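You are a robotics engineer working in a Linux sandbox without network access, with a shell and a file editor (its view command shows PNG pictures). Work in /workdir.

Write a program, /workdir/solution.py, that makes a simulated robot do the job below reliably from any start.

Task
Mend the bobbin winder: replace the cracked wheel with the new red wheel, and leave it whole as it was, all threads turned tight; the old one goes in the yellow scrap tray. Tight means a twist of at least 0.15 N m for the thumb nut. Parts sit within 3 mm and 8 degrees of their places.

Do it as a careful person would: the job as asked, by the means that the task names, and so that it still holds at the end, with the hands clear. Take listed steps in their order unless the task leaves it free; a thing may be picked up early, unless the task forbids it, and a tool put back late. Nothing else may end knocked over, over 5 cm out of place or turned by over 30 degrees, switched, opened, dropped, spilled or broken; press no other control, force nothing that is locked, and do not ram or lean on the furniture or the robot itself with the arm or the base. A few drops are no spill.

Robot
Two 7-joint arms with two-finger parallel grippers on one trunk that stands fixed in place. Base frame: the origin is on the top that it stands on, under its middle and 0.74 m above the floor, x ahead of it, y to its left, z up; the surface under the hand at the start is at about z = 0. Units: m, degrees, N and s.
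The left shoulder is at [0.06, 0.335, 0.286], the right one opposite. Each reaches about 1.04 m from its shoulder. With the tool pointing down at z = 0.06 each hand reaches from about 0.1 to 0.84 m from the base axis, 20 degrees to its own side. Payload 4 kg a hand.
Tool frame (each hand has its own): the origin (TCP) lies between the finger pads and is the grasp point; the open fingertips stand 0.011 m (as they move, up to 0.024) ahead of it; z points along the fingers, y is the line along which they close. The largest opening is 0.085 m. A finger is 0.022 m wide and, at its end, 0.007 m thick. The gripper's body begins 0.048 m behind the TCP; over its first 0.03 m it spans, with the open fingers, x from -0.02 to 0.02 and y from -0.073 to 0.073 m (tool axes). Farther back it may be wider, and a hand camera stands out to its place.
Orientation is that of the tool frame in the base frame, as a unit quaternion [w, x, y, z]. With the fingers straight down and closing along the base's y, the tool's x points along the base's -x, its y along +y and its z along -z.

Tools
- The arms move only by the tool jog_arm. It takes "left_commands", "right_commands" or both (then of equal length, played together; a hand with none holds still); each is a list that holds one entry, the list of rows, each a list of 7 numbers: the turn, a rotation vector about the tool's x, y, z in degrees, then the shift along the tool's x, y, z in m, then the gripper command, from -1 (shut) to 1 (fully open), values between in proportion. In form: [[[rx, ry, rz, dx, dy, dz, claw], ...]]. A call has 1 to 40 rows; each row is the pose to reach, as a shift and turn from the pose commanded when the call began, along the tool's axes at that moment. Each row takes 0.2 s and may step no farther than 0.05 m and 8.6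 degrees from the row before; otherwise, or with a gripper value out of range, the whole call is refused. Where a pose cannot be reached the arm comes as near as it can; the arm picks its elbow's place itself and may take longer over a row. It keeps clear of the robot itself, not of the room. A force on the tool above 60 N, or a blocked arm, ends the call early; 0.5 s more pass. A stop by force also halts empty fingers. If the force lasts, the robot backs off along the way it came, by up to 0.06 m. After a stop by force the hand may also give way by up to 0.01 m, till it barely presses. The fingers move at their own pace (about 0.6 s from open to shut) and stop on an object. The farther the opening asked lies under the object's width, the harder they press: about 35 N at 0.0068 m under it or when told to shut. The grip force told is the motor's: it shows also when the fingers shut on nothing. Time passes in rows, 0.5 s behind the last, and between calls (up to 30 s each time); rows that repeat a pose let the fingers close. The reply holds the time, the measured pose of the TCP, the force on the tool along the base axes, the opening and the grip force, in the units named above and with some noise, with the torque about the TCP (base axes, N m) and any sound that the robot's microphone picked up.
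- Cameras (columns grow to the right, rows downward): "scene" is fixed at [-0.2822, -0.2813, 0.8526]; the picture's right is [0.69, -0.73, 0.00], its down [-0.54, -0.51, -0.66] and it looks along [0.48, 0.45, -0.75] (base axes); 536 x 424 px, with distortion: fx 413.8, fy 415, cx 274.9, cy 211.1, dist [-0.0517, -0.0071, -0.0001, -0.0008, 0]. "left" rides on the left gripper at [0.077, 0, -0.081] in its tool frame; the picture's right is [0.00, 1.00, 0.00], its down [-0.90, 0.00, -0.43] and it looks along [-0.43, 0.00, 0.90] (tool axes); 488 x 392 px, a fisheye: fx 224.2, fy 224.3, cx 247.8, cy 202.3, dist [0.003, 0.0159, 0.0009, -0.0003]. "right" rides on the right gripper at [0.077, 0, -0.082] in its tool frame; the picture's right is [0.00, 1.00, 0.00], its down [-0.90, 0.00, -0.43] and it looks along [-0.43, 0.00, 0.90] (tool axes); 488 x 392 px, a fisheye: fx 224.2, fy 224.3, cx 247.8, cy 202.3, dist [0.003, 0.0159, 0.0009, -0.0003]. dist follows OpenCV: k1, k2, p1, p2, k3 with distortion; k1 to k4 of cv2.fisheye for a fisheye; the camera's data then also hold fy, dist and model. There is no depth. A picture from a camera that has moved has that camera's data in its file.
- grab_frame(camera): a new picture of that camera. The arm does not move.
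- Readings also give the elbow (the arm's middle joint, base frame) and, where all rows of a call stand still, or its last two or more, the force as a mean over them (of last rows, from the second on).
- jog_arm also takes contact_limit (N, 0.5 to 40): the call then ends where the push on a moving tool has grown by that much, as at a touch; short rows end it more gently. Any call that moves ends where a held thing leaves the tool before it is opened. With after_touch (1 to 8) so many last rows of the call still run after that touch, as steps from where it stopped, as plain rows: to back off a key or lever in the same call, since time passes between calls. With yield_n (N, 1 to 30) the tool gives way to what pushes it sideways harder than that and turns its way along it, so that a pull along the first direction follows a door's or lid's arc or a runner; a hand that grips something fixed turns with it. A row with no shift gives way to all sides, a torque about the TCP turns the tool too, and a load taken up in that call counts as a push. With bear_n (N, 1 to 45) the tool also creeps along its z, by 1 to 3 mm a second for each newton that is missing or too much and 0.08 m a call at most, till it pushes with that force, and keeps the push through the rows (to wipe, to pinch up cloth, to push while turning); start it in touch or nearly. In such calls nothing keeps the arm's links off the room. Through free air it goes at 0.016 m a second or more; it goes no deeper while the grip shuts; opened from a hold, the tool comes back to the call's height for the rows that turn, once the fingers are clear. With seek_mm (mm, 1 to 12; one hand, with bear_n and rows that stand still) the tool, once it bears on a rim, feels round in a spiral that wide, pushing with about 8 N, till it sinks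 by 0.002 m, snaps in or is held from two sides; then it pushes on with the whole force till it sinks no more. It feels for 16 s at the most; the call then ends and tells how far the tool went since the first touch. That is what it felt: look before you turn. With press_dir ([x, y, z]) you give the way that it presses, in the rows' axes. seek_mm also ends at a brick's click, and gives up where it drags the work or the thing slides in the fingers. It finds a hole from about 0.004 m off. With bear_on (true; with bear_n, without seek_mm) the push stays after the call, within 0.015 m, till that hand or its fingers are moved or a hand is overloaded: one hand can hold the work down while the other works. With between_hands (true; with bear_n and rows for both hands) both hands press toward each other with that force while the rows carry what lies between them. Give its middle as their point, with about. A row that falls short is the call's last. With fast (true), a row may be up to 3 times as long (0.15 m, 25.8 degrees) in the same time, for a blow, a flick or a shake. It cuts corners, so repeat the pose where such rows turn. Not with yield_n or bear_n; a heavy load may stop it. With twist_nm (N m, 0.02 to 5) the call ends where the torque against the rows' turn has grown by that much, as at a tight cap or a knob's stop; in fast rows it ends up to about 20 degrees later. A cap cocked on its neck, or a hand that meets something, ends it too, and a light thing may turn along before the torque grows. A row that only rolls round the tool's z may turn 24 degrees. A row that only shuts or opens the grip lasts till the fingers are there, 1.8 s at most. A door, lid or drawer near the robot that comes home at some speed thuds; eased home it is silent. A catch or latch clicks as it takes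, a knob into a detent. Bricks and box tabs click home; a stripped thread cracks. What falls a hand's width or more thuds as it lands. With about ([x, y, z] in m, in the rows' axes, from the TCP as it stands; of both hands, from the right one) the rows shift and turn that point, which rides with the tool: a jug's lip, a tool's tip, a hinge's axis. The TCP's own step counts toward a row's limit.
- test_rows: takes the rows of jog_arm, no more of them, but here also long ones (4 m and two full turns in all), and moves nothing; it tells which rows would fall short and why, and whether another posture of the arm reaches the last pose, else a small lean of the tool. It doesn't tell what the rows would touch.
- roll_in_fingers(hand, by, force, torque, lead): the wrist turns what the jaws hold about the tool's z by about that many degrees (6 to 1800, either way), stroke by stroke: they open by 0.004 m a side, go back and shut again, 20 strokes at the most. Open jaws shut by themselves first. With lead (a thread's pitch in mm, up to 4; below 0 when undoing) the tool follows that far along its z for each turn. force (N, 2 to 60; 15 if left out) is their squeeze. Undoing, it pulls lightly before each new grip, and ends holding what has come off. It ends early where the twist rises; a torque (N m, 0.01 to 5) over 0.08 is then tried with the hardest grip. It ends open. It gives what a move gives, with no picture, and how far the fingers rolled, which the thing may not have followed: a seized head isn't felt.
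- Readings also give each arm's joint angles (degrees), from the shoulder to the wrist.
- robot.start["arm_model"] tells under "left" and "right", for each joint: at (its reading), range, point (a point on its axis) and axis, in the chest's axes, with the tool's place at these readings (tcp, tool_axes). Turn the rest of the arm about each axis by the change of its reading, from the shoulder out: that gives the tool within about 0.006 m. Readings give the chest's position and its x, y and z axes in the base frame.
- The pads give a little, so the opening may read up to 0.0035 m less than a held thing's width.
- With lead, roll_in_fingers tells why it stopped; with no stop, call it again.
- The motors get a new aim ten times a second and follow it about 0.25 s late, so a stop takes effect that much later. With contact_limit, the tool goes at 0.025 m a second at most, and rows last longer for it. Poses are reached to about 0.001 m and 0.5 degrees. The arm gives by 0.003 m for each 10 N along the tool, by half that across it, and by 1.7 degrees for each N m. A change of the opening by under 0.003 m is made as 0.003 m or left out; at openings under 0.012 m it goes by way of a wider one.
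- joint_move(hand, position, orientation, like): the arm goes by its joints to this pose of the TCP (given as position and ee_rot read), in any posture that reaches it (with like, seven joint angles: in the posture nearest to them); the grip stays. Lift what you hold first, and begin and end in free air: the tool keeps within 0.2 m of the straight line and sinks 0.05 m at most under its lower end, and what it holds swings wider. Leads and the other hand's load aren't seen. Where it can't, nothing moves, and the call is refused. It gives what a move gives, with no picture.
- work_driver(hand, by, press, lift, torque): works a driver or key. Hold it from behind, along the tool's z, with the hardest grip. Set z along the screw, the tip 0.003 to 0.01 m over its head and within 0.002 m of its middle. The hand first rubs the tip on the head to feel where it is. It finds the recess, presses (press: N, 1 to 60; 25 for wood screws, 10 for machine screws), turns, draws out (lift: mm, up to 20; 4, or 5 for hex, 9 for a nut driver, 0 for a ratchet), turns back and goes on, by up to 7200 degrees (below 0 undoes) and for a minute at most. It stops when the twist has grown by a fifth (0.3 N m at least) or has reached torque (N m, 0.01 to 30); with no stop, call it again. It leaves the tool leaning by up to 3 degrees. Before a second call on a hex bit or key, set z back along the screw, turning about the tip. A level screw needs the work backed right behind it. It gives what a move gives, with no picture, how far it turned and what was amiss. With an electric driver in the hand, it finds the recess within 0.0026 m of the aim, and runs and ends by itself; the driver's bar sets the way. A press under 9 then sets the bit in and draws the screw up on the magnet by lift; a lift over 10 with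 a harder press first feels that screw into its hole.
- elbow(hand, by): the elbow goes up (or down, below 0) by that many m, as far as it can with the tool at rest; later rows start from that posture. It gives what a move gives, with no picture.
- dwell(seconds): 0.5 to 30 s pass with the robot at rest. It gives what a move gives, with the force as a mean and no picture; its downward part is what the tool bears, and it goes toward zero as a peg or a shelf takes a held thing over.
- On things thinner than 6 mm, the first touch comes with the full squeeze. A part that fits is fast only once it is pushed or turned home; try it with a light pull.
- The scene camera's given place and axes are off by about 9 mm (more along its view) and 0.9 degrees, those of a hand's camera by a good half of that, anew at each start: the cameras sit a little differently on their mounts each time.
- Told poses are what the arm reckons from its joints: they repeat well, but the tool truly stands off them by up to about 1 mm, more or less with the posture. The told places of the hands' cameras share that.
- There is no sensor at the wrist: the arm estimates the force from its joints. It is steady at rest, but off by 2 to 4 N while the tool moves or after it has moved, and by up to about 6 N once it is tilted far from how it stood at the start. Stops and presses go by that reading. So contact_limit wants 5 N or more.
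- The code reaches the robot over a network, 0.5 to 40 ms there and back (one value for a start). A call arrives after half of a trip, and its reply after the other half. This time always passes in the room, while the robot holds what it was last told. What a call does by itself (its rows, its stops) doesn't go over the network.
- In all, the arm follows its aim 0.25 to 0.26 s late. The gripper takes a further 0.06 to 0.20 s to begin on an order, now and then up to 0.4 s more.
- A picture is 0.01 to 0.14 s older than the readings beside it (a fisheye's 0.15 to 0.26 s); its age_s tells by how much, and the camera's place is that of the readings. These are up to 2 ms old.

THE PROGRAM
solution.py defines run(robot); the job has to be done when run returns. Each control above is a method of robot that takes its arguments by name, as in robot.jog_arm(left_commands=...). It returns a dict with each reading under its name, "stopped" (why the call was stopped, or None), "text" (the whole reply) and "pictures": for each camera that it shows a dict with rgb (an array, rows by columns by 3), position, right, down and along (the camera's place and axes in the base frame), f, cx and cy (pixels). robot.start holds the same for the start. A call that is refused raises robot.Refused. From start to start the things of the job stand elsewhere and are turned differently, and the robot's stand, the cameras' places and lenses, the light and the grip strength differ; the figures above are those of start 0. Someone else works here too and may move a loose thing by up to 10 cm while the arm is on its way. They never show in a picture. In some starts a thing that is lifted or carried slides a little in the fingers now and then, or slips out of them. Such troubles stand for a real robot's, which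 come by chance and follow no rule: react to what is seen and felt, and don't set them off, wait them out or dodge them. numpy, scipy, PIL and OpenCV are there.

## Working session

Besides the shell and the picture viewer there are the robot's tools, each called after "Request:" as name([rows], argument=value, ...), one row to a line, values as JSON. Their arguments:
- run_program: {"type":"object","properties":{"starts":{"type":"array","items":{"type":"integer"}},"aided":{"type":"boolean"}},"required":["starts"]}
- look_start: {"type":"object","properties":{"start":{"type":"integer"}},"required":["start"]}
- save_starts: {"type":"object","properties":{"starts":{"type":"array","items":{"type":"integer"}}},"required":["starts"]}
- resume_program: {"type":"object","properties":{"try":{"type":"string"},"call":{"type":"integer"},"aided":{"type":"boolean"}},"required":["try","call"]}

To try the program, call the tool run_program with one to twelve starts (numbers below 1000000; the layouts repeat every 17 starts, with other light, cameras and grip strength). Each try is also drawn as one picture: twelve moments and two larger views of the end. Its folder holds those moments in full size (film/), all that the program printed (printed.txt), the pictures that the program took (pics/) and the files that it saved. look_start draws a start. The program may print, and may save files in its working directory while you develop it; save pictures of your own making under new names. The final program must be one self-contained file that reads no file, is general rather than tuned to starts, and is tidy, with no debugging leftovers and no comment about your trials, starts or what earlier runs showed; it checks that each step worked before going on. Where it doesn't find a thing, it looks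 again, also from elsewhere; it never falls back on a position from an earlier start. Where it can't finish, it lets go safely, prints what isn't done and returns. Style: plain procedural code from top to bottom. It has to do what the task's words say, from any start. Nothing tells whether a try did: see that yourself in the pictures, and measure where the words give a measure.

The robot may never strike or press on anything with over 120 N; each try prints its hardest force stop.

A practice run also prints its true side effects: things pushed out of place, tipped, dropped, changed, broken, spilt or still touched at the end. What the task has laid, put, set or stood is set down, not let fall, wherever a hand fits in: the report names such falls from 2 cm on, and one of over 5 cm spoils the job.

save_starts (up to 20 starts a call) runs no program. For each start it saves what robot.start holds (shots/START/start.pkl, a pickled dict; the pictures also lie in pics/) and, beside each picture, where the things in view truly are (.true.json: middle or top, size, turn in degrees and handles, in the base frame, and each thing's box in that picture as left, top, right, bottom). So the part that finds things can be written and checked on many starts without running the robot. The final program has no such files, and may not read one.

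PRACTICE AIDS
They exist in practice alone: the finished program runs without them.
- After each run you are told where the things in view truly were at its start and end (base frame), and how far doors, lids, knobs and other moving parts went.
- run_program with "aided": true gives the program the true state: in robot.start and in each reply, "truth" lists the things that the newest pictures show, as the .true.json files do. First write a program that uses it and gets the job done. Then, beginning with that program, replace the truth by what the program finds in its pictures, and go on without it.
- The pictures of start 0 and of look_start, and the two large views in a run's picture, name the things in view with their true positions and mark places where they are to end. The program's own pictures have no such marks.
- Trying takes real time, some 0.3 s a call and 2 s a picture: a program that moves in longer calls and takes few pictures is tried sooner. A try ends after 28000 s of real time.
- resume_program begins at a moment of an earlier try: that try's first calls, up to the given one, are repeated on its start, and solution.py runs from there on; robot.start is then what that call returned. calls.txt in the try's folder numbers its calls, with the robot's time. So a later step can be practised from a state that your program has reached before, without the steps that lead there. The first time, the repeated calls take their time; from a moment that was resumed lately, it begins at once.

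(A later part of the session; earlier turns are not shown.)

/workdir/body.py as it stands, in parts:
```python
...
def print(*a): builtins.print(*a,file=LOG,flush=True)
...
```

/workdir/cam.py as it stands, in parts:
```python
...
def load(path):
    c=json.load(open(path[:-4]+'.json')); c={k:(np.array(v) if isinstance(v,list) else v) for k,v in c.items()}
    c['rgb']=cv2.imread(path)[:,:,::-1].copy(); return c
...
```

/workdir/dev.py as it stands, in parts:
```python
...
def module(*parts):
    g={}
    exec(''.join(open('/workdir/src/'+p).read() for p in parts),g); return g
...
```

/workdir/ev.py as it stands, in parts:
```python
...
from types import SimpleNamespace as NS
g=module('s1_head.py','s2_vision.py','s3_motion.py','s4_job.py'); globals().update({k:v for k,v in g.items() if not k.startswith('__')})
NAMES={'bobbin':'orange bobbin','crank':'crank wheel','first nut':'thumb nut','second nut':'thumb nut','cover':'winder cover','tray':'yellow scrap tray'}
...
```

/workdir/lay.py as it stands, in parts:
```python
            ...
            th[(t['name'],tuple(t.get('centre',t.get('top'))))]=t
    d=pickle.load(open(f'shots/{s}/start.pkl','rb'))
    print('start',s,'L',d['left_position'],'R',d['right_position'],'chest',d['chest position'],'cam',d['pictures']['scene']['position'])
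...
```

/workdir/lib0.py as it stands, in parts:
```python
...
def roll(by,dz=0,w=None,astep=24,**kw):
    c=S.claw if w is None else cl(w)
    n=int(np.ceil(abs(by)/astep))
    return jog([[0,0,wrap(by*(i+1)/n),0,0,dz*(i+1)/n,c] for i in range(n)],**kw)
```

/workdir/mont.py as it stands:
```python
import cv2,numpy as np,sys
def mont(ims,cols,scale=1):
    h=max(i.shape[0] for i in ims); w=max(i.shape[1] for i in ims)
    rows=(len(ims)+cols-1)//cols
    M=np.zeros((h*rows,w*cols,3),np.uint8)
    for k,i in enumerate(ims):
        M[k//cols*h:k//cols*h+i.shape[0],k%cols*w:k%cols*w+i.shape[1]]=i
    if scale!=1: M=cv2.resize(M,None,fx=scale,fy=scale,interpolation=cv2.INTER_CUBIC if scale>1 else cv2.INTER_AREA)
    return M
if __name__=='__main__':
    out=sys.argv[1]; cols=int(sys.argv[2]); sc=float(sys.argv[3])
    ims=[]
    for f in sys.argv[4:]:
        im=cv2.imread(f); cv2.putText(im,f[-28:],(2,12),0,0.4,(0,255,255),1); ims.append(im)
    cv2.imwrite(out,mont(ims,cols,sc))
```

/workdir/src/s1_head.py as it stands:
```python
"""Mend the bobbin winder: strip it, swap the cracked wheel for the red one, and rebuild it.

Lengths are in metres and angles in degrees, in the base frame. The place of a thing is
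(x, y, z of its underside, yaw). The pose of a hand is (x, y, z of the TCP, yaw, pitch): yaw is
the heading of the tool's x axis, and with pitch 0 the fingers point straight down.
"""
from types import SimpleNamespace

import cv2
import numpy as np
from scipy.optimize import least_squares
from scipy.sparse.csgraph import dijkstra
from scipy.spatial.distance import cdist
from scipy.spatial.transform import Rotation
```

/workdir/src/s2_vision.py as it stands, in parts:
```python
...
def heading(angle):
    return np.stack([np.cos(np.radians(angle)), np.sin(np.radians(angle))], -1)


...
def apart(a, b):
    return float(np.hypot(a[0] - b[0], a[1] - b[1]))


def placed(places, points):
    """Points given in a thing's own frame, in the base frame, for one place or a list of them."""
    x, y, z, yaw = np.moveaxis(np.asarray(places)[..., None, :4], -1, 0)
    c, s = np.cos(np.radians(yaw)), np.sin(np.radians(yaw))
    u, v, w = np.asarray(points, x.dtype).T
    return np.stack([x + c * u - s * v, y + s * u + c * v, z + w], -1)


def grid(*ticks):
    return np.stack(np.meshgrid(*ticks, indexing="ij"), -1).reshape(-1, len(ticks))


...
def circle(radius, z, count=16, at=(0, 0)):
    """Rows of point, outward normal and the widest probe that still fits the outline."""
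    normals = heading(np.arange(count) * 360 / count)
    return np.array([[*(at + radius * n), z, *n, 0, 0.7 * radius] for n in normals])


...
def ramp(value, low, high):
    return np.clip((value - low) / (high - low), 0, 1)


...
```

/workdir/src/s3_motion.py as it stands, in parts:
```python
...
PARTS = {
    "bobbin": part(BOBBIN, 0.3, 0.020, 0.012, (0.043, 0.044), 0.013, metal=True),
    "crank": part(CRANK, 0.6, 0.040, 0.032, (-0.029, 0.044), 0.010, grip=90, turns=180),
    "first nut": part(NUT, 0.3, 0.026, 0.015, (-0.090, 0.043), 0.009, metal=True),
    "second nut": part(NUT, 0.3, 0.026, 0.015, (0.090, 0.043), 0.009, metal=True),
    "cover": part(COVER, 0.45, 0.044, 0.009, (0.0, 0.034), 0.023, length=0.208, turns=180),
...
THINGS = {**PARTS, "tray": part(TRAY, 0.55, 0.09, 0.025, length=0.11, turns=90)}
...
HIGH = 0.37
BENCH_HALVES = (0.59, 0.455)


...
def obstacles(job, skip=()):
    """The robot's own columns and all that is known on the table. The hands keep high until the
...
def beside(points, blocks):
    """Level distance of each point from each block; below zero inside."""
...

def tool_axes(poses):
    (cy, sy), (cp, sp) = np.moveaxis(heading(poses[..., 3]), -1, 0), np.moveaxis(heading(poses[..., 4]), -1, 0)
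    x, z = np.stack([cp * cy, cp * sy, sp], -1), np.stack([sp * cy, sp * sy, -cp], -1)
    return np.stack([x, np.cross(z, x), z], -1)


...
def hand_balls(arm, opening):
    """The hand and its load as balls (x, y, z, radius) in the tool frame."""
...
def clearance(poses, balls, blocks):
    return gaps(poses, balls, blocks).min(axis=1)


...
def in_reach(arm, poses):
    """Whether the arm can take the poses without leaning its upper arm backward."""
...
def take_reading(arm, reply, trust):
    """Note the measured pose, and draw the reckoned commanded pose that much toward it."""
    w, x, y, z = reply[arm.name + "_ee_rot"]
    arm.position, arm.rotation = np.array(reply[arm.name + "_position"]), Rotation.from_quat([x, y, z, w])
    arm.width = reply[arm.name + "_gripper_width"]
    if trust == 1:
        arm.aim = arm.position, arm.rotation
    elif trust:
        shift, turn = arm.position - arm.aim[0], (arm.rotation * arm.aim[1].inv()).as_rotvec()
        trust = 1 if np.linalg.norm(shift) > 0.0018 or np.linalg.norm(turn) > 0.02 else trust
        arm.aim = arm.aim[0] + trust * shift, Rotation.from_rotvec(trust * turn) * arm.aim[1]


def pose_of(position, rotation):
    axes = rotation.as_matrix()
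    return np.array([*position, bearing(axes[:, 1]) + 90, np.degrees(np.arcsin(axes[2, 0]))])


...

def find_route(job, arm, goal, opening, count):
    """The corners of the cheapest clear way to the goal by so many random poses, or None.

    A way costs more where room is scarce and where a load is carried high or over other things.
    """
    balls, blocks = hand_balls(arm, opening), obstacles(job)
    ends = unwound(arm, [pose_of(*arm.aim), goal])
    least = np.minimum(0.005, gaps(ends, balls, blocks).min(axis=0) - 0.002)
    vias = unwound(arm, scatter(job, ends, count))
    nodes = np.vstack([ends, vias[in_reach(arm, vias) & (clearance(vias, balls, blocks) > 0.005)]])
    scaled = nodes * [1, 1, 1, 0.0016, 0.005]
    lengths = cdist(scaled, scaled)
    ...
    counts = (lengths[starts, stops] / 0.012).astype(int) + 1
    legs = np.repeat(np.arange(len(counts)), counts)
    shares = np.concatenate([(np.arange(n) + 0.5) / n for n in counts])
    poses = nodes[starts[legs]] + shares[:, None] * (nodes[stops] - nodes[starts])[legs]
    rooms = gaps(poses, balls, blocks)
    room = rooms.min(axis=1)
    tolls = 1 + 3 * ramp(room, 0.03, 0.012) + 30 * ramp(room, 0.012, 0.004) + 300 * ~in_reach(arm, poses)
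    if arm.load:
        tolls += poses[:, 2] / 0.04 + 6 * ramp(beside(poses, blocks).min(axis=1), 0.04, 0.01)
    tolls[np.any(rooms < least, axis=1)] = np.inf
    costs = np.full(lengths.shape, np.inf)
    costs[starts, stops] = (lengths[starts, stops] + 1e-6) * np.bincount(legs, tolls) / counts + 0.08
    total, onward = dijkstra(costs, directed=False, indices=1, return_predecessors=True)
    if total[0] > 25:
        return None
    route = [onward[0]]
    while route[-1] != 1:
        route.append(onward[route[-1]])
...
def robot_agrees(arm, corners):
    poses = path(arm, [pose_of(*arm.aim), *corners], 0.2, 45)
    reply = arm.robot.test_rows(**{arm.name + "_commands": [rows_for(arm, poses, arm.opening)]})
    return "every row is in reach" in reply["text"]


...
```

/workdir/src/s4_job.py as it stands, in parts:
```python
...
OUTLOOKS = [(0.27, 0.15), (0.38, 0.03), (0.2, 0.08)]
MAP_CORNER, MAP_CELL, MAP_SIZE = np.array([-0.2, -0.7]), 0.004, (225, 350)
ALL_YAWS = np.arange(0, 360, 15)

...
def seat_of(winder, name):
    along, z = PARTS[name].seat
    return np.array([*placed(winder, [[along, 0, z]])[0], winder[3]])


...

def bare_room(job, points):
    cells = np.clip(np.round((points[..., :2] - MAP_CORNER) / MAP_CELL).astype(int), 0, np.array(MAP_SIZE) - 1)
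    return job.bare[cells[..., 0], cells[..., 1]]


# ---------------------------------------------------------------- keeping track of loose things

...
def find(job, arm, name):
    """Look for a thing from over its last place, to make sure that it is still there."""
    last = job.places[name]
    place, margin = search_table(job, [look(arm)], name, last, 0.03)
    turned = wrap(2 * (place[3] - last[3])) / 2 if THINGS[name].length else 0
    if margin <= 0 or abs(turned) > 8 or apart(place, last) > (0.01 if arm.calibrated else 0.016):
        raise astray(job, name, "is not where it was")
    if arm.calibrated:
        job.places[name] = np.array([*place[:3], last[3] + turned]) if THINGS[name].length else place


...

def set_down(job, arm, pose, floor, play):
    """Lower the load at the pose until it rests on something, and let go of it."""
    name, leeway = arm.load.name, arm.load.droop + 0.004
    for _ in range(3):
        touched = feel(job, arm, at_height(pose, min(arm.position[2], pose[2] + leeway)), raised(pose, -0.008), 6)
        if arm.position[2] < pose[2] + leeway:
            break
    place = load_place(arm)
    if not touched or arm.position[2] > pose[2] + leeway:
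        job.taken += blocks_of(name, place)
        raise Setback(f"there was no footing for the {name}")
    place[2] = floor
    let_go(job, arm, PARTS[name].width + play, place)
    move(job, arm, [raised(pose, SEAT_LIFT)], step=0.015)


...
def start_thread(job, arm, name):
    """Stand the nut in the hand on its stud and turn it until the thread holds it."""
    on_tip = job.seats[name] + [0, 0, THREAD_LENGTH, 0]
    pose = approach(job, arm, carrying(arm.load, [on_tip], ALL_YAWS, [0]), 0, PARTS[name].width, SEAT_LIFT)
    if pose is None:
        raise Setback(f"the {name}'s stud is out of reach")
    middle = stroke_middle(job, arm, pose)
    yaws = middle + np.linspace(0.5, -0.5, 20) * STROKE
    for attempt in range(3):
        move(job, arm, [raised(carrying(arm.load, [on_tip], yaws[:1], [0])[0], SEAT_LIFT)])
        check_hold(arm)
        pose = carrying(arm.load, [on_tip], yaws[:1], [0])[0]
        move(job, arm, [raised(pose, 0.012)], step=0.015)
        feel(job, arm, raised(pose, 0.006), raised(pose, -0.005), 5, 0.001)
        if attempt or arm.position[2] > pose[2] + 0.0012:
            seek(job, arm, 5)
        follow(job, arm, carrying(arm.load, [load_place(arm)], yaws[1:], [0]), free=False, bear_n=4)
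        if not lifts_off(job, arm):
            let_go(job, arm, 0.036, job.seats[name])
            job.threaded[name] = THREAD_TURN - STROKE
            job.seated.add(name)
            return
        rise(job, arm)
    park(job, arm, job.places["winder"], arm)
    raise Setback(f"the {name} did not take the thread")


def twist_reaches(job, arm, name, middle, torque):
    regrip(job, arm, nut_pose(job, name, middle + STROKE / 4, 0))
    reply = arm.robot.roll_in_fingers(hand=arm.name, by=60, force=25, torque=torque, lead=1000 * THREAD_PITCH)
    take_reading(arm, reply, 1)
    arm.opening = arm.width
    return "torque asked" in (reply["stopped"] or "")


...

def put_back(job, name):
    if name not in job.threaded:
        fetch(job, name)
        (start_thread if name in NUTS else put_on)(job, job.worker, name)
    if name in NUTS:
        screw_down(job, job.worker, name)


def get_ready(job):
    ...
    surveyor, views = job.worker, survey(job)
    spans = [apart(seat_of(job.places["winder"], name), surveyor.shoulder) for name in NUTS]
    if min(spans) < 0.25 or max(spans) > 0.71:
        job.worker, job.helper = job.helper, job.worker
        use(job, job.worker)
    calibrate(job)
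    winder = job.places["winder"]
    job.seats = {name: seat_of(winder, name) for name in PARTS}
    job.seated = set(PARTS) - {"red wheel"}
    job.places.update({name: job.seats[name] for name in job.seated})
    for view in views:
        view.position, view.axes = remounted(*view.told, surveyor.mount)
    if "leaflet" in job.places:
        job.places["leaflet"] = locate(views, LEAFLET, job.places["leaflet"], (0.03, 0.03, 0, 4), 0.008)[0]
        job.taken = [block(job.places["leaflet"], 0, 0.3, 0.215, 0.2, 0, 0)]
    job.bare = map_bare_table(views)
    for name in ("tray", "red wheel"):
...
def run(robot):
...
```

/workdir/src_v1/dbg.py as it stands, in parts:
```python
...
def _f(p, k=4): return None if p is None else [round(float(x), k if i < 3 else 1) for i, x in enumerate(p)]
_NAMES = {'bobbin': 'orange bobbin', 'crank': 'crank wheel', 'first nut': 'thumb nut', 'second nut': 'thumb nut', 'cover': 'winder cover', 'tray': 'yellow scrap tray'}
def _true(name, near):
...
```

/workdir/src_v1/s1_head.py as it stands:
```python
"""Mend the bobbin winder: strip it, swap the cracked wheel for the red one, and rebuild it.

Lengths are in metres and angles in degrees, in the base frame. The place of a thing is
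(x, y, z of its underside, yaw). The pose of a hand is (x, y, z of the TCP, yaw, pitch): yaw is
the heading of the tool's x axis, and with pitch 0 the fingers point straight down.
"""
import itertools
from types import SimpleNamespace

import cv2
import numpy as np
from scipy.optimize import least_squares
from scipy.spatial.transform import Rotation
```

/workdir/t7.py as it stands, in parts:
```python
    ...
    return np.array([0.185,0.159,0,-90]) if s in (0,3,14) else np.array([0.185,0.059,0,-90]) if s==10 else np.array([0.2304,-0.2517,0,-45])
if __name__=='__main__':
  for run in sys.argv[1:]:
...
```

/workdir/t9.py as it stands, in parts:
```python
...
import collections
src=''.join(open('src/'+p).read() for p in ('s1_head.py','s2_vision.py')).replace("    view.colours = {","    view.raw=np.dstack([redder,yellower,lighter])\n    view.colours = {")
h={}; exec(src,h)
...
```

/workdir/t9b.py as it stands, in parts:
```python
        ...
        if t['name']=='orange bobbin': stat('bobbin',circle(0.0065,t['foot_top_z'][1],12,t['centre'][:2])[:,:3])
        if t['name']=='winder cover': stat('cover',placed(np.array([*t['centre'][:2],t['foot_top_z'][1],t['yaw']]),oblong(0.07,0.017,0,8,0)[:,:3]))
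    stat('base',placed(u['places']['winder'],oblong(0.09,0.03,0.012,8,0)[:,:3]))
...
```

View /workdir/v/b.png

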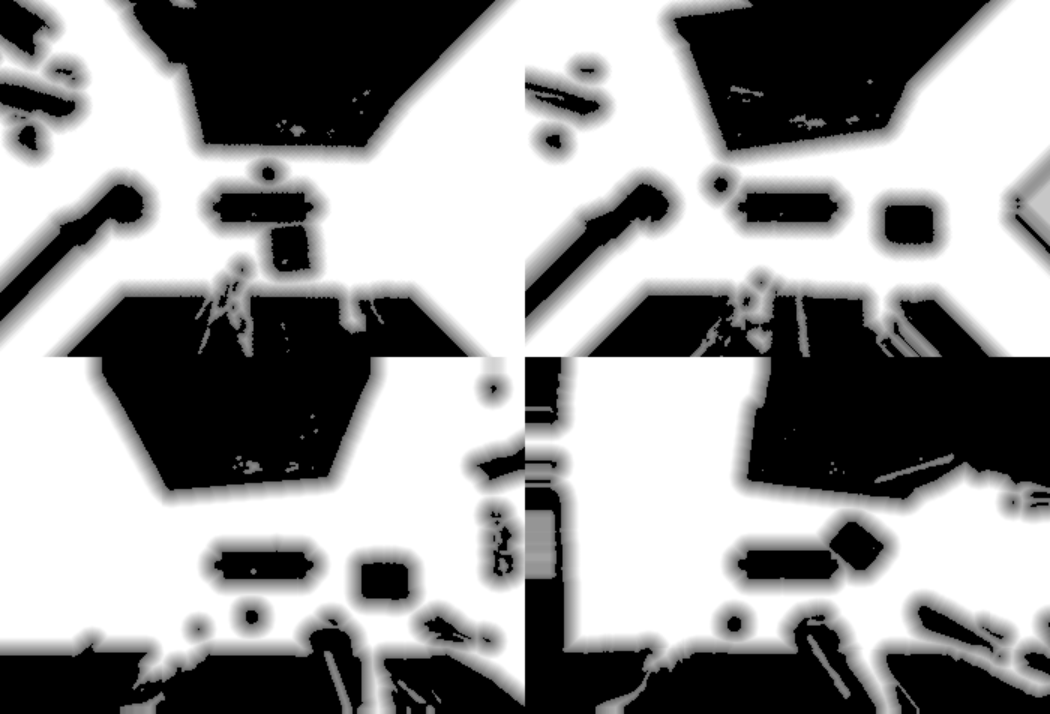

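```bash
cd /workdir; python3 - <<'E'
p='src/s4_job.py'; s=open(p).read()
a='''def bare_room(job, points):
    cells = np.clip(np.round((points[..., :2] - MAP_CORNER) / MAP_CELL).astype(int), 0, np.array(MAP_SIZE) - 1)
    return job.bare[cells[..., 0], cells[..., 1]]


'''
b='MAP_CORNER, MAP_CELL, MAP_SIZE = np.array([-0.2, -0.7]), 0.004, (225, 350)\n'
assert a in s and b in s
open(p,'w').write(s.replace(a,'').replace(b,''))
p='src/s3_motion.py'; s=open(p).read()
a=a.replace("points):\n",'points):\n    """How far each point is from anything that did not look like bare table at first."""\n')
s=s.replace('BENCH_HALVES = (0.59, 0.455)\n','BENCH_HALVES = (0.59, 0.455)\n'+b).replace('def tool_axes(poses):',a+'def tool_axes(poses):')
s=s.replace("        tolls += poses[:, 2] / 0.04 + 6 * ramp(beside(poses, blocks).min(axis=1), 0.04, 0.01)\n","        open_table = np.minimum(beside(poses, blocks).min(axis=1), bare_room(job, poses))\n        tolls += poses[:, 2] / 0.04 + 6 * ramp(open_table, 0.04, 0.01)\n")
s=s.replace("carried high or over other things","carried high or off the bare table")
open(p,'w').write(s)
E
cat > fake.py <<'E'
"""Kinematic stand-in: tests planning only. usage: fake.py layout[:seed] ..."""
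import sys,json,glob,pickle,time,numpy as np,cv2
from dev import module
from types import SimpleNamespace as NS
from scipy.spatial.transform import Rotation
def layout(s):
    T={}
    for f in glob.glob(f'shots/{s}/pics/*.true.json'):
        for t in json.load(open(f))['things']:
            if 'centre' in t: T[t['name']]=np.array([*t['centre'][:2],0,t['yaw']],float)
    l=T['leaflet']; a=np.radians(l[3]); l[:2]-=0.099*np.array([-np.sin(a),np.cos(a)])
    return {'winder':T['winder cover'],'leaflet':l,'tray':T['yellow scrap tray'],'red wheel':T['red wheel']}
def simulate(s,seed=0,verbose=False):
    g=module('s1_head.py','s2_vision.py','s3_motion.py','s4_job.py'); G=NS(**g); W=layout(s); rng=np.random.default_rng(seed)
    for n in G.PARTS:
        if n!='red wheel': W[n]=G.seat_of(W['winder'],n)
    st=pickle.load(open(f'shots/{s}/start.pkl','rb')); S=NS(t=0,job=None,log=[],trace=[],worst=(1,''),step='',pics=0,thread={n:0 for n in G.NUTS})
    A={h:NS(p=np.array(st[h+'_position']),r=Rotation.from_quat(np.roll(st[h+'_ee_rot'],-1)),w=0.085,held=None) for h in('left','right')}
    def reply(stopped=None):
        d={'stopped':stopped,'text':'','time_s':S.t}
        for h,a in A.items(): d.update({h+'_position':a.p.copy(),h+'_ee_rot':np.roll(a.r.as_quat(),1),h+'_gripper_width':a.w})
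        return d
    def say(*a):
        S.log.append(' '.join(map(str,a)))
        if verbose: print('%5.0f'%S.t,*a)
    def bump(n,far):
        for _ in range(200):
            p=W[n].copy(); p[:2]+=rng.uniform(0.3*far,far)*G.heading(rng.uniform(0,360)); p[2]=0; p[3]+=rng.uniform(-30,30)
            B=G.obstacles(NS(places={k:v for k,v in W.items() if k!=n})); rim=G.placed(p,G.THINGS[n].rim)
            v=(rim[:,:2]-W['winder'][:2])@G.heading(W['winder'][3]+90)
            if G.beside(rim,B).min()>(0.01 if far>0.07 else 0.0) and v.min()>-0.23: W[n]=p; return True
    class R:
        class Refused(Exception): pass
        start=reply()
        def test_rows(self,**k): return {'text':'every row is in reach'}
        def roll_in_fingers(self,hand,**k):
            A[hand].held=None; A[hand].w=0.034; return reply('torque asked')
        def jog_arm(self,left_commands=None,right_commands=None,contact_limit=None,**k):
            h='left' if left_commands else 'right'; a=A[h]; rows=np.array((left_commands or right_commands)[0]); p0,r0=a.p.copy(),a.r; prev=np.zeros(7)
            assert len(rows)<=40 and abs(rows[:,6]).max()<=1.0001
            arm=[x for x in (S.job.worker,S.job.helper) if x.name==h][0]
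            for row in rows:
                d=(Rotation.from_rotvec(prev[:3],degrees=True).inv()*Rotation.from_rotvec(row[:3],degrees=True)).as_rotvec(degrees=True)
                assert np.linalg.norm(row[3:6]-prev[3:6])<=0.05 and (np.linalg.norm(d)<=8.6 or np.linalg.norm(d[:2])<0.1),(row,prev)
                prev=row; S.t+=0.2; p,r=p0+r0.apply(row[3:6]),r0*Rotation.from_rotvec(row[:3],degrees=True); w=(row[6]+1)*0.0425
                if w>0.01: a.held=None; a.w=w
                elif not a.held and a.w>0.01:
                    tip=a.p+a.r.apply([0,0,0.02]); c=[n for n in G.PARTS if np.linalg.norm(W[n][:3]+[0,0,0.005]-tip)<0.012+(0.04 if n=='cover' and abs(W[n][2]+0.004-tip[2])<0.004 else 0)]
                    c.sort(key=lambda n:abs(W[n][2]+0.004-tip[2])+0.1*np.linalg.norm(W[n][:2]-tip[:2]))
                    a.w=G.PARTS[c[0]].width if c else 0
                    if c: a.held=(c[0],a.r.inv().apply(W[c[0]][:3]-a.p),W[c[0]][3]-G.pose_of(a.p,a.r)[3])
                if a.held:
                    n,off,turn=a.held; q=p+r.apply(off); seat=G.seat_of(W['winder'],n)
                    floor=seat[2] if G.apart(q,seat)<0.004 else 0.004 if G.apart(q,W['tray'])<0.04 else 0
                    if n in G.NUTS and floor>0.04 and n not in S.job.threaded: floor+=0.006
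                    if contact_limit and q[2]<floor-0.0005 and p[2]<a.p[2]: return reply('touch')
                    if contact_limit and n in G.NUTS and S.step=='put_back' and p[2]>a.p[2] and S.thread[n]: return reply('touch')
                    if 'bear_n' in k and n in G.NUTS: S.thread[n]=1
                    W[n]=np.array([*q,G.pose_of(p,r)[3]+turn])
                    if seed and arm.load and not contact_limit and rng.random()<0.004:
                        keep=W[n]; 
                        if bump(n,0.05): a.held=None; a.w=0; a.p,a.r=p,r; say('SLIP',n,W[n].round(3)); return reply('left')
                a.p,a.r=p,r; pose=G.pose_of(p,r); S.trace.append((h,pose,a.held and a.held[0]))
                if not G.in_reach(arm,pose) and S.t>9: say('out of reach',h,pose.round(3))
                if not contact_limit and 'bear_n' not in k and S.t>6 and not (a.held and a.held[0] in S.job.threaded):
                    skip=[n for n in G.PARTS if (a.held and n==a.held[0]) or G.apart(W[n],p)<0.05 and n!='cover' and p[2]<W[n][2]+0.06 or n=='cover' and G.apart(W[n],p)<0.045 and p[2]<W[n][2]+0.05]
                    gap=G.clearance(pose[None],G.hand_balls(arm,a.w),G.obstacles(NS(places=W),skip))[0]
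                    if gap<S.worst[0] and not (G.apart(p,W['winder'])<0.1 and p[2]<0.095): S.worst=(round(float(gap),4),S.step,pose.round(3).tolist())
            S.t+=0.5
            return reply()
    def look(arm): S.pics+=1; return NS(told=(np.zeros(3),np.eye(3)))
    def locate(views,shape,*a,**k): return (W['winder'] if shape is G.WINDER else W['leaflet']).copy(),2
    def search_table(job,views,name,around,reach):
        if seed and reach<0.05 and rng.random()<0.12 and not (name=='tray' and not job.active.load) and bump(name,0.1): say('MOVED',name,W[name].round(3))
        p=W[name].copy()
        return (np.array([*p[:2],0,p[3]]),0.3) if G.apart(p,around)<reach*1.2 else (around,-0.3)
    def bare(views):
        cells=G.grid(range(G.MAP_SIZE[0]),range(G.MAP_SIZE[1]))*G.MAP_CELL+G.MAP_CORNER
        ok=(G.beside(cells,G.obstacles(NS(places=W))).min(axis=1)>0.004)&((cells-W['winder'][:2])@G.heading(W['winder'][3]+90)>-0.24)
        return G.MAP_CELL*cv2.distanceTransform(np.uint8(ok.reshape(G.MAP_SIZE)),cv2.DIST_L2,5)
    g.update(look=look,locate=locate,search_table=search_table,search_heaps=lambda job,v,n,a,r:(a,-1),map_bare_table=bare,fit_mount=lambda v,w:(np.zeros(6),w),
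             check_hold=lambda arm:None,sight=lambda v,n,p,r:(p,0.3),print=say)
    def persist(job,step,args):
        S.job=job; S.step=step.__name__
        def st(job,*a):
            try: return step(job,*a)
            except G.Setback as e: say('SETBACK',S.step,args,e); raise
        G.persist(job,st,args)
    g['persist']=persist
    def find_route(job,arm,goal,opening,count):
        t=time.time(); r=G.find_route(job,arm,goal,opening,count); S.cpu=getattr(S,'cpu',0)+time.time()-t
        if r is None: say('no route',count,arm.name,G.pose_of(*arm.aim).round(3),goal.round(3))
        elif verbose>1: print(arm.name,arm.load and arm.load.name,r.round(3).tolist())
        return r
    g['find_route']=find_route
    def set_down(job,arm,pose,*a):
        if verbose: print('set_down',arm.name,arm.load.name,pose.round(3))
        S.__dict__.setdefault('downs',[]).append((arm.name,arm.load.name,pose)); return G.set_down(job,arm,pose,*a)
    g['set_down']=set_down
    W0={k:v.copy() for k,v in W.items()}
    t=time.time(); G.run(R())
    im=np.full((560,480,3),255,np.uint8); px=lambda p:(int(240+(W['winder'][1]-p[1])*600),int(350-(p[0]-W['winder'][0])*600))
    cells=G.grid(np.arange(-0.2,0.8,0.003),np.arange(-0.7,0.7,0.003)); 
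    for c in cells[G.beside(cells,G.obstacles(NS(places=W0))).min(axis=1)<0]: cv2.circle(im,px(c),1,(170,170,170),-1)
    for (h,p,l),(h2,q,_) in zip(S.trace,S.trace[1:]):
        if h==h2: cv2.line(im,px(p),px(q),((0,0,255) if p[2]>0.1 else (0,150,255)) if l else (255,160,120) if h=='left' else (80,200,80),2 if l else 1)
    for h,n,p in getattr(S,'downs',[]):
        cv2.polylines(im,[cv2.convexHull(np.int32([px(q) for q in G.placed(np.array([*p[:2],0,p[3]]),G.PARTS[n].rim)]))],1,(0,0,0)); cv2.putText(im,n[:3],px(p),0,0.4,(0,0,0))
    cv2.putText(im,f'{s}:{seed}',(5,20),0,0.7,(0,0,0)); cv2.imwrite(f'v/f_{s}_{seed}.png',im)
    ok=any('mended' in l for l in S.log)
    print(s,seed,'OK' if ok else 'FAIL','t %.0f cpu %.0f/%.0f pics %d'%(S.t,S.cpu,time.time()-t,S.pics),'gap',S.worst,'downs',[h[0]+n[:3] for h,n,p in getattr(S,'downs',[])],flush=True)
    if not verbose:
        L=[l for l in S.log if 'mended' not in l and not l.startswith(('SLIP','MOVED')) and not any(w in l for w in('slipped','is not where'))] if ok else S.log
        for l in (L[:6]+L[-6:] if len(L)>12 else L): print('    ',l[:170])
if __name__=='__main__':
    v=sys.argv.count('-v')
    for a in sys.argv[1:]:
        if a!='-v': simulate(*map(int,a.split(':')),verbose=v)
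E
python3 fake.py 8 -v -v 2>&1 | cut -c1-260
```

```text
left None [[0.27, -0.15, 0.37, -146.501, 0.0]]
left None [[0.27, -0.15, 0.37, -66.501, 0.0]]
left None [[0.27, -0.15, 0.37, 13.499, 0.0]]
left None [[0.196, -0.217, 0.125, 45.0, 0.0]]
left None [[0.266, -0.287, 0.125, 45.0, 0.0]]
left None [[0.231, -0.252, 0.125, -45.0, 0.0]]
left None [[0.245, -0.266, 0.125, -135.0, 0.0]]
left None [[0.261, -0.282, 0.121, -45.0, 0.0]]
left bobbin [[0.186, -0.357, 0.067, -45.0, 0.0]]
set_down left bobbin [ 1.86e-01 -3.57e-01  2.70e-02 -4.50e+01  0.00e+00]
left None [[0.241, -0.298, 0.119, -79.12, 0.0], [0.21, -0.231, 0.119, -135.0, 0.0]]
left crank [[0.25, -0.188, 0.093, -123.148, 0.0], [0.261, -0.147, 0.065, -105.0, 0.0]]
set_down left crank [ 2.61e-01 -1.47e-01  2.50e-02 -1.05e+02  0.00e+00]
left None [[0.167, -0.188, 0.12, -75.0, 0.0]]
left first nut [[0.085, -0.163, 0.095, 41.443, 0.0], [0.081, -0.162, 0.067, -48.364, 0.0]]
set_down left first nut [ 8.10000e-02 -1.62000e-01  2.70000e-02  3.11636e+02  0.00000e+00]
left None [[0.139, -0.203, 0.119, -65.415, 0.0], [0.295, -0.316, 0.12, -75.0, 0.0]]
left second nut [[0.116, -0.187, 0.091, -8.981, 0.0], [0.021, -0.192, 0.067, -25.113, 0.0]]
set_down left second nut [ 2.10000e-02 -1.92000e-01  2.70000e-02  3.34887e+02  0.00000e+00]
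left None [[0.094, -0.163, 0.105, -28.166, 0.0], [0.231, -0.252, 0.109, -45.0, 0.0]]
left cover [[0.297, -0.241, 0.097, -45.0, 0.0], [0.396, -0.267, 0.065, -45.0, 0.0]]
set_down left cover [ 3.96e-01 -2.67e-01  2.50e-02 -4.50e+01  0.00e+00]
left None [[0.285, -0.253, 0.118, -45.0, 0.0], [0.242, -0.263, 0.09, -45.0, 0.0]]
left cracked wheel [[0.239, -0.159, 0.117, -58.082, 0.0], [0.156, 0.003, 0.066, -45.0, 0.0]]
set_down left cracked wheel [ 1.56e-01  3.00e-03  2.60e-02 -4.50e+01  0.00e+00]
left None [[0.156, 0.003, 0.188, -60.036, 0.0], [0.369, -0.072, 0.37, -52.621, 0.0]]
right None [[0.347, -0.4, 0.185, -45.0, -0.0], [0.156, 0.003, 0.09, 135.0, 0.0]]
right cracked wheel [[0.365, -0.324, 0.097, 37.343, 0.0], [0.421, -0.499, 0.075, 15.0, 0.0]]
set_down right cracked wheel [ 0.421 -0.499  0.03  15.     0.   ]
right None [[0.315, -0.585, 0.4, -45.0, 0.0]]
left None [[0.146, -0.084, 0.09, -73.0, 0.0]]
left red wheel [[0.222, -0.229, 0.115, -45.0, 0.0], [0.242, -0.263, 0.09, -45.0, 0.0]]
left None [[0.307, -0.265, 0.137, -45.0, 0.0], [0.396, -0.267, 0.089, -45.0, 0.0]]
left cover [[0.311, -0.216, 0.124, -45.0, 0.0], [0.231, -0.252, 0.109, -45.0, 0.0]]
left None [[0.081, -0.162, 0.091, -18.364, 0.0]]
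left first nut [[0.092, -0.165, 0.081, -57.642, 0.0], [0.167, -0.188, 0.126, -75.0, 0.0]]
left None [[0.092, -0.11, 0.097, -139.196, 0.0], [0.021, -0.192, 0.091, -130.113, 0.0]]
left second nut [[0.021, -0.121, 0.126, -74.63, 0.0], [0.295, -0.316, 0.126, -75.0, 0.0]]
left None [[0.261, -0.147, 0.089, -105.0, 0.0]]
left crank [[0.248, -0.168, 0.104, -120.474, 0.0], [0.21, -0.231, 0.119, -135.0, 0.0]]
left None [[0.228, -0.348, 0.139, -76.74, 0.0], [0.186, -0.357, 0.091, -45.0, 0.0]]
left bobbin [[0.261, -0.282, 0.121, -45.0, 0.0]]
left None [[0.369, -0.072, 0.37, -52.621, 0.0]]
  650 The winder is mended and the cracked wheel is in the tray.
8 0 OK t 650 cpu 3/9 pics 20 gap (0.0025, 'scrap', [0.421, -0.499, 0.029, 15.0, 0.0]) downs ['lbob', 'lcra', 'lfir', 'lsec', 'lcov', 'lcra', 'rcra']
```

```bash
cd /workdir; (python3 fake.py 0 1 2 3 4 5 6 7 8 > v/a.txt 2>&1 &  python3 fake.py 9 10 11 12 13 14 15 16 > v/b.txt 2>&1; wait); cat v/a.txt v/b.txt | cut -c1-240; python3 mont.py v/m.png 6 0.6 v/f_{0,1,2,3,4,5,6,7,8,9,10,11,12,13,14,15,16}_0.png
```

```text
0 0 OK t 604 cpu 3/9 pics 19 gap (0.0022, 'scrap', [0.147, -0.136, 0.029, 45.0, -7.0]) downs ['rbob', 'rcra', 'rfir', 'rsec', 'rcov', 'rcra']
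1 0 OK t 660 cpu 4/10 pics 20 gap (0.0028, 'scrap', [0.425, -0.498, 0.031, 15.0, -16.0]) downs ['lbob', 'lcra', 'lfir', 'lsec', 'lcov', 'lcra', 'rcra']
     no route 150 right [  0.315  -0.585   0.4   -45.     -0.   ] [-8.70e-02 -1.90e-01  9.10e-02  1.35e+02 -8.00e+00]
     no route 450 right [  0.315  -0.585   0.4   -45.     -0.   ] [-8.70e-02 -1.90e-01  9.10e-02  1.35e+02 -8.00e+00]
     no route 150 right [  0.315  -0.585   0.4   -45.     -0.   ] [-9.00e-02 -1.91e-01  9.10e-02  1.65e+02 -8.00e+00]
     no route 450 right [  0.315  -0.585   0.4   -45.     -0.   ] [-9.00e-02 -1.91e-01  9.10e-02  1.65e+02 -8.00e+00]
     no route 150 right [  0.315  -0.585   0.4   -45.     -0.   ] [-8.80e-02 -1.89e-01  9.10e-02  1.35e+02 -1.60e+01]
     no route 450 right [  0.315  -0.585   0.4   -45.     -0.   ] [-8.80e-02 -1.89e-01  9.10e-02  1.35e+02 -1.60e+01]
     out of reach right [ 5.40000e-02 -1.96000e-01  1.12000e-01  1.01457e+02 -1.47970e+01]
2 0 OK t 625 cpu 3/8 pics 19 gap (0.0018, 'scrap', [0.364, -0.373, 0.029, -60.0, 14.0]) downs ['lbob', 'lcra', 'lfir', 'lsec', 'lcov', 'lcra']
3 0 OK t 605 cpu 3/8 pics 19 gap (0.0022, 'scrap', [0.147, -0.136, 0.029, 45.0, -7.0]) downs ['rbob', 'rcra', 'rfir', 'rsec', 'rcov', 'rcra']
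4 0 OK t 615 cpu 3/8 pics 19 gap (0.0039, 'scrap', [0.196, -0.365, 0.03, -45.0, -0.0]) downs ['lbob', 'lcra', 'lfir', 'lsec', 'lcov', 'lcra']
5 0 OK t 618 cpu 3/7 pics 19 gap (0.0022, 'scrap', [0.386, -0.333, 0.029, -60.0, 7.0]) downs ['lbob', 'lcra', 'lfir', 'lsec', 'lcov', 'lcra']
6 0 OK t 653 cpu 3/8 pics 20 gap (0.0025, 'scrap', [0.421, -0.499, 0.029, 15.0, 0.0]) downs ['lbob', 'lcra', 'lfir', 'lsec', 'lcov', 'lcra', 'rcra']
7 0 OK t 645 cpu 3/9 pics 20 gap (0.0027, 'scrap', [0.423, -0.498, 0.03, 15.0, -8.0]) downs ['lbob', 'lcra', 'lfir', 'lsec', 'lcov', 'lcra', 'rcra']
8 0 OK t 650 cpu 3/9 pics 20 gap (0.0025, 'scrap', [0.421, -0.499, 0.029, 15.0, 0.0]) downs ['lbob', 'lcra', 'lfir', 'lsec', 'lcov', 'lcra', 'rcra']
9 0 OK t 643 cpu 4/10 pics 20 gap (0.0025, 'scrap', [0.421, -0.499, 0.029, 15.0, 0.0]) downs ['lbob', 'lcra', 'lfir', 'lsec', 'lcov', 'lcra', 'rcra']
10 0 OK t 610 cpu 3/8 pics 19 gap (0.0039, 'scrap', [0.233, -0.113, 0.03, 105.0, 0.0]) downs ['rbob', 'rcra', 'rfir', 'rsec', 'rcov', 'rcra']
11 0 OK t 702 cpu 7/13 pics 21 gap (0.0027, 'scrap', [0.423, -0.497, 0.03, 45.0, -8.0]) downs ['lbob', 'lcra', 'lfir', 'lsec', 'lcov', 'lcra', 'rcra', 'lred']
     no route 150 right [  0.315  -0.585   0.4   -45.     -0.   ] [-1.3e-01 -8.7e-02  9.0e-02  1.5e+02  0.0e+00]
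     no route 450 right [  0.315  -0.585   0.4   -45.     -0.   ] [-1.3e-01 -8.7e-02  9.0e-02  1.5e+02  0.0e+00]
     no route 150 right [  0.315  -0.585   0.4   -45.     -0.   ] [-1.30e-01 -8.70e-02  9.00e-02  1.05e+02  0.00e+00]
     no route 450 right [  0.315  -0.585   0.4   -45.     -0.   ] [-1.30e-01 -8.70e-02  9.00e-02  1.05e+02  0.00e+00]
     no route 150 right [  0.315  -0.585   0.4   -45.     -0.   ] [-1.3e-01 -8.7e-02  9.0e-02  1.8e+02  0.0e+00]
     no route 450 right [  0.315  -0.585   0.4   -45.     -0.   ] [-1.3e-01 -8.7e-02  9.0e-02  1.8e+02  0.0e+00]
     no route 150 right [  0.315  -0.585   0.4   -45.     -0.   ] [-1.28e-01 -8.80e-02  9.10e-02  1.50e+02  8.00e+00]
     no route 450 right [  0.315  -0.585   0.4   -45.     -0.   ] [-1.28e-01 -8.80e-02  9.10e-02  1.50e+02  8.00e+00]
     no route 150 right [  0.315  -0.585   0.4   -45.     -0.   ] [-1.31e-01 -8.50e-02  9.10e-02  1.05e+02 -8.00e+00]
     no route 150 right [-1.31e-01 -8.50e-02  6.70e-02  1.05e+02 -8.00e+00] [ 0.423 -0.498  0.076 15.    -8.   ]
     no route 450 right [-1.31e-01 -8.50e-02  6.70e-02  1.05e+02 -8.00e+00] [ 0.423 -0.498  0.076 15.    -8.   ]
     no route 150 right [-1.31e-01 -8.50e-02  6.70e-02  1.05e+02 -8.00e+00] [ 0.423 -0.497  0.076 45.    -8.   ]
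12 0 OK t 652 cpu 3/8 pics 20 gap (0.0027, 'scrap', [0.419, -0.5, 0.03, 15.0, 8.0]) downs ['lbob', 'lcra', 'lfir', 'lsec', 'lcov', 'lcra', 'rcra']
13 0 OK t 654 cpu 3/9 pics 20 gap (0.0025, 'scrap', [0.421, -0.499, 0.029, 15.0, 0.0]) downs ['lbob', 'lcra', 'lfir', 'lsec', 'lcov', 'lcra', 'rcra']
14 0 OK t 610 cpu 3/8 pics 19 gap (0.0022, 'scrap', [0.147, -0.136, 0.029, 45.0, -7.0]) downs ['rbob', 'rcra', 'rfir', 'rsec', 'rcov', 'rcra']
15 0 OK t 621 cpu 3/8 pics 19 gap (0.0018, 'scrap', [0.286, -0.41, 0.029, 255.0, 14.0]) downs ['lbob', 'lcra', 'lfir', 'lsec', 'lcov', 'lcra']
16 0 OK t 644 cpu 2/7 pics 19 gap (0.0018, 'scrap', [0.309, -0.403, 0.029, -75.0, 14.0]) downs ['lbob', 'lcra', 'lfir', 'lsec', 'lcov', 'lcra']
```

View /workdir/v/m.png

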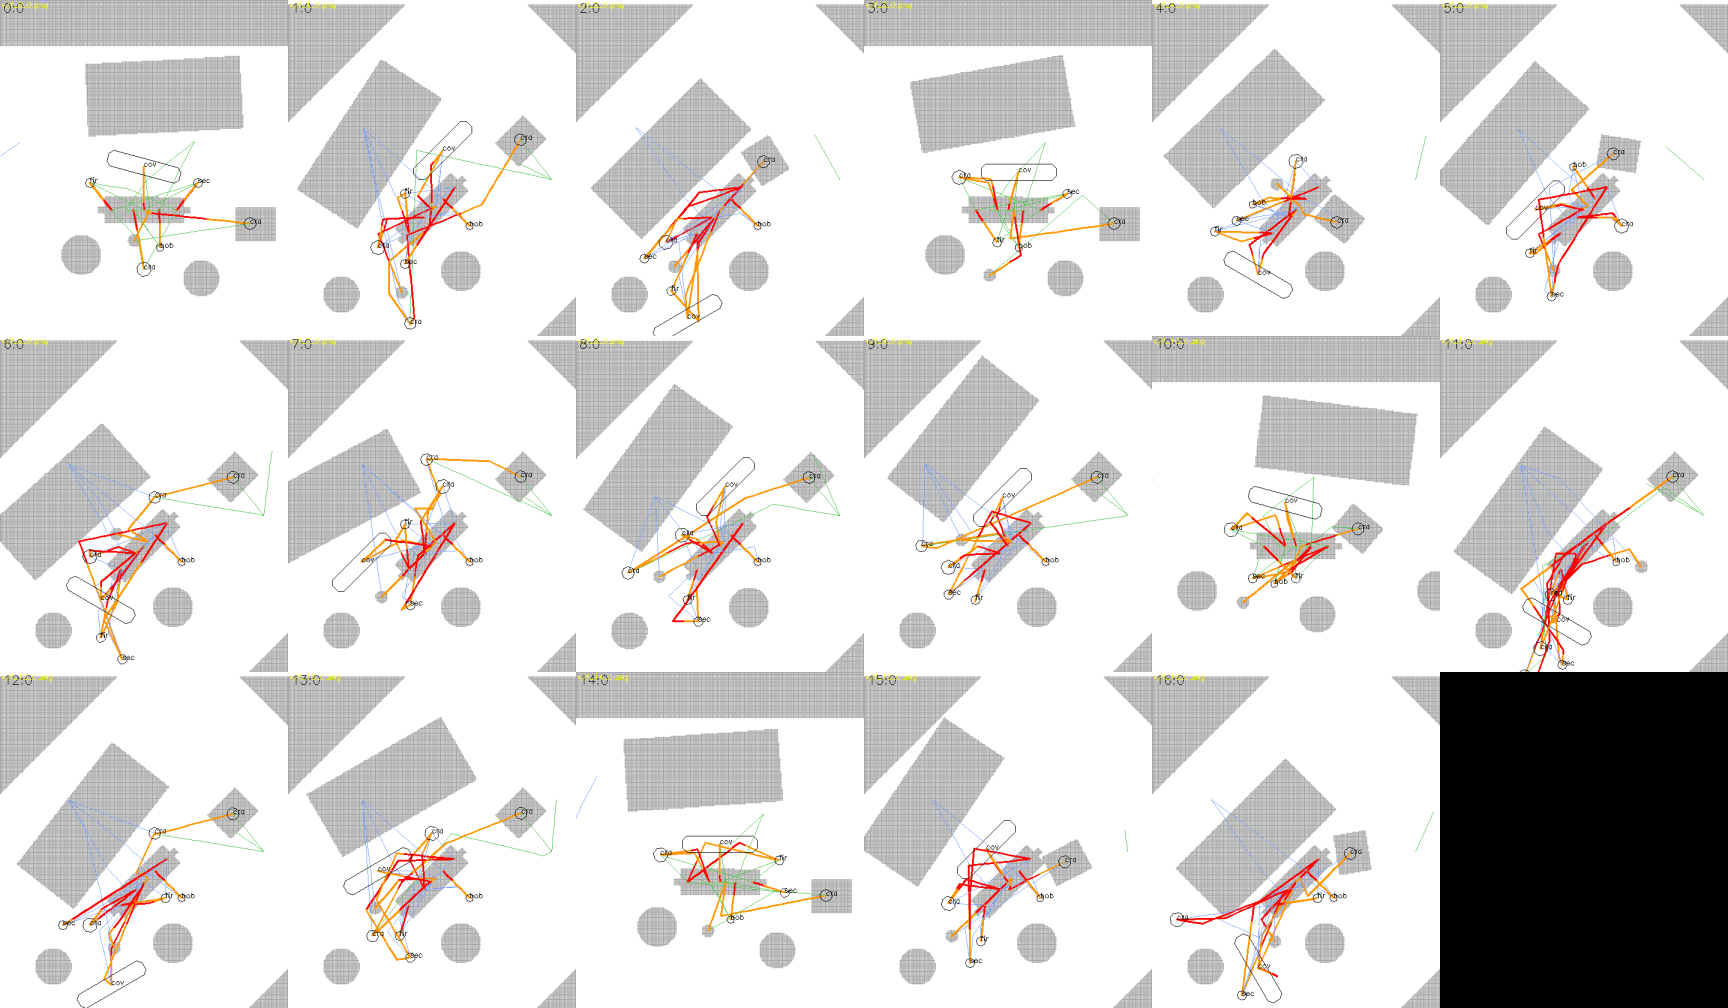

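```bash
cd /workdir; ls runs/011_start16/pics/*.png | head -14; python3 mont.py v/m.png 3 1.3 runs/011_start16/pics/000_scene.png runs/011_start16/pics/005_left.png $(ls runs/011_start14/pics/*.png | sed -n 4,6p) runs/011_start16/film/$(ls runs/011_start16/film | sed -n 5p); ls runs/011_start16/film; cat cam.py | head -30
```

```text
runs/011_start16/pics/000_left.png
runs/011_start16/pics/000_right.png
runs/011_start16/pics/000_scene.png
runs/011_start16/pics/005_left.png
runs/011_start16/pics/008_left.png
runs/011_start16/pics/010_left.png
runs/011_start16/pics/014_left.png
runs/011_start16/pics/017_left.png
runs/011_start16/pics/021_left.png
runs/011_start16/pics/024_left.png
runs/011_start16/pics/033_left.png
runs/011_start16/pics/051_left.png
00_0s.png
01_16s.png
02_29s.png
03_48s.png
04_63s.png
05_83s.png
06_96s.png
07_117s.png
08_132s.png
09_163s.png
10_183s.png
11_216s.png
import numpy as np, cv2, json
def load(path):
    c=json.load(open(path[:-4]+'.json')); c={k:(np.array(v) if isinstance(v,list) else v) for k,v in c.items()}
    c['rgb']=cv2.imread(path)[:,:,::-1].copy(); return c
def project(c,P):
    P=np.asarray(P,float); d=P-c['position']
    x,y,z=d@c['right'],d@c['down'],d@c['along']; k=c['dist']
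    if c['model']=='fisheye':
        r=np.hypot(x,y)+1e-12; t=np.arctan2(r,z); t2=t*t
        s=t*(1+t2*(k[0]+t2*(k[1]+t2*(k[2]+t2*k[3]))))/r
        u,v=x*s,y*s
    else:
        x,y=x/z,y/z; r2=x*x+y*y; s=1+r2*(k[0]+r2*(k[1]+r2*k[4]))
        u=x*s+2*k[2]*x*y+k[3]*(r2+2*x*x); v=y*s+k[2]*(r2+2*y*y)+2*k[3]*x*y
    return np.stack([c['cx']+c['f']*u,c['cy']+c['fy']*v],-1)
def plane(c,o,a,b,w,h,res):
    i,j=np.meshgrid(np.arange(int(w/res))*res-w/2,np.arange(int(h/res))*res-h/2)
    P=np.array(o)+i[...,None]*np.array(a)+j[...,None]*np.array(b)
    uv=project(c,P).astype(np.float32)
    return cv2.remap(c['rgb'],uv[...,0],uv[...,1],cv2.INTER_CUBIC)
```

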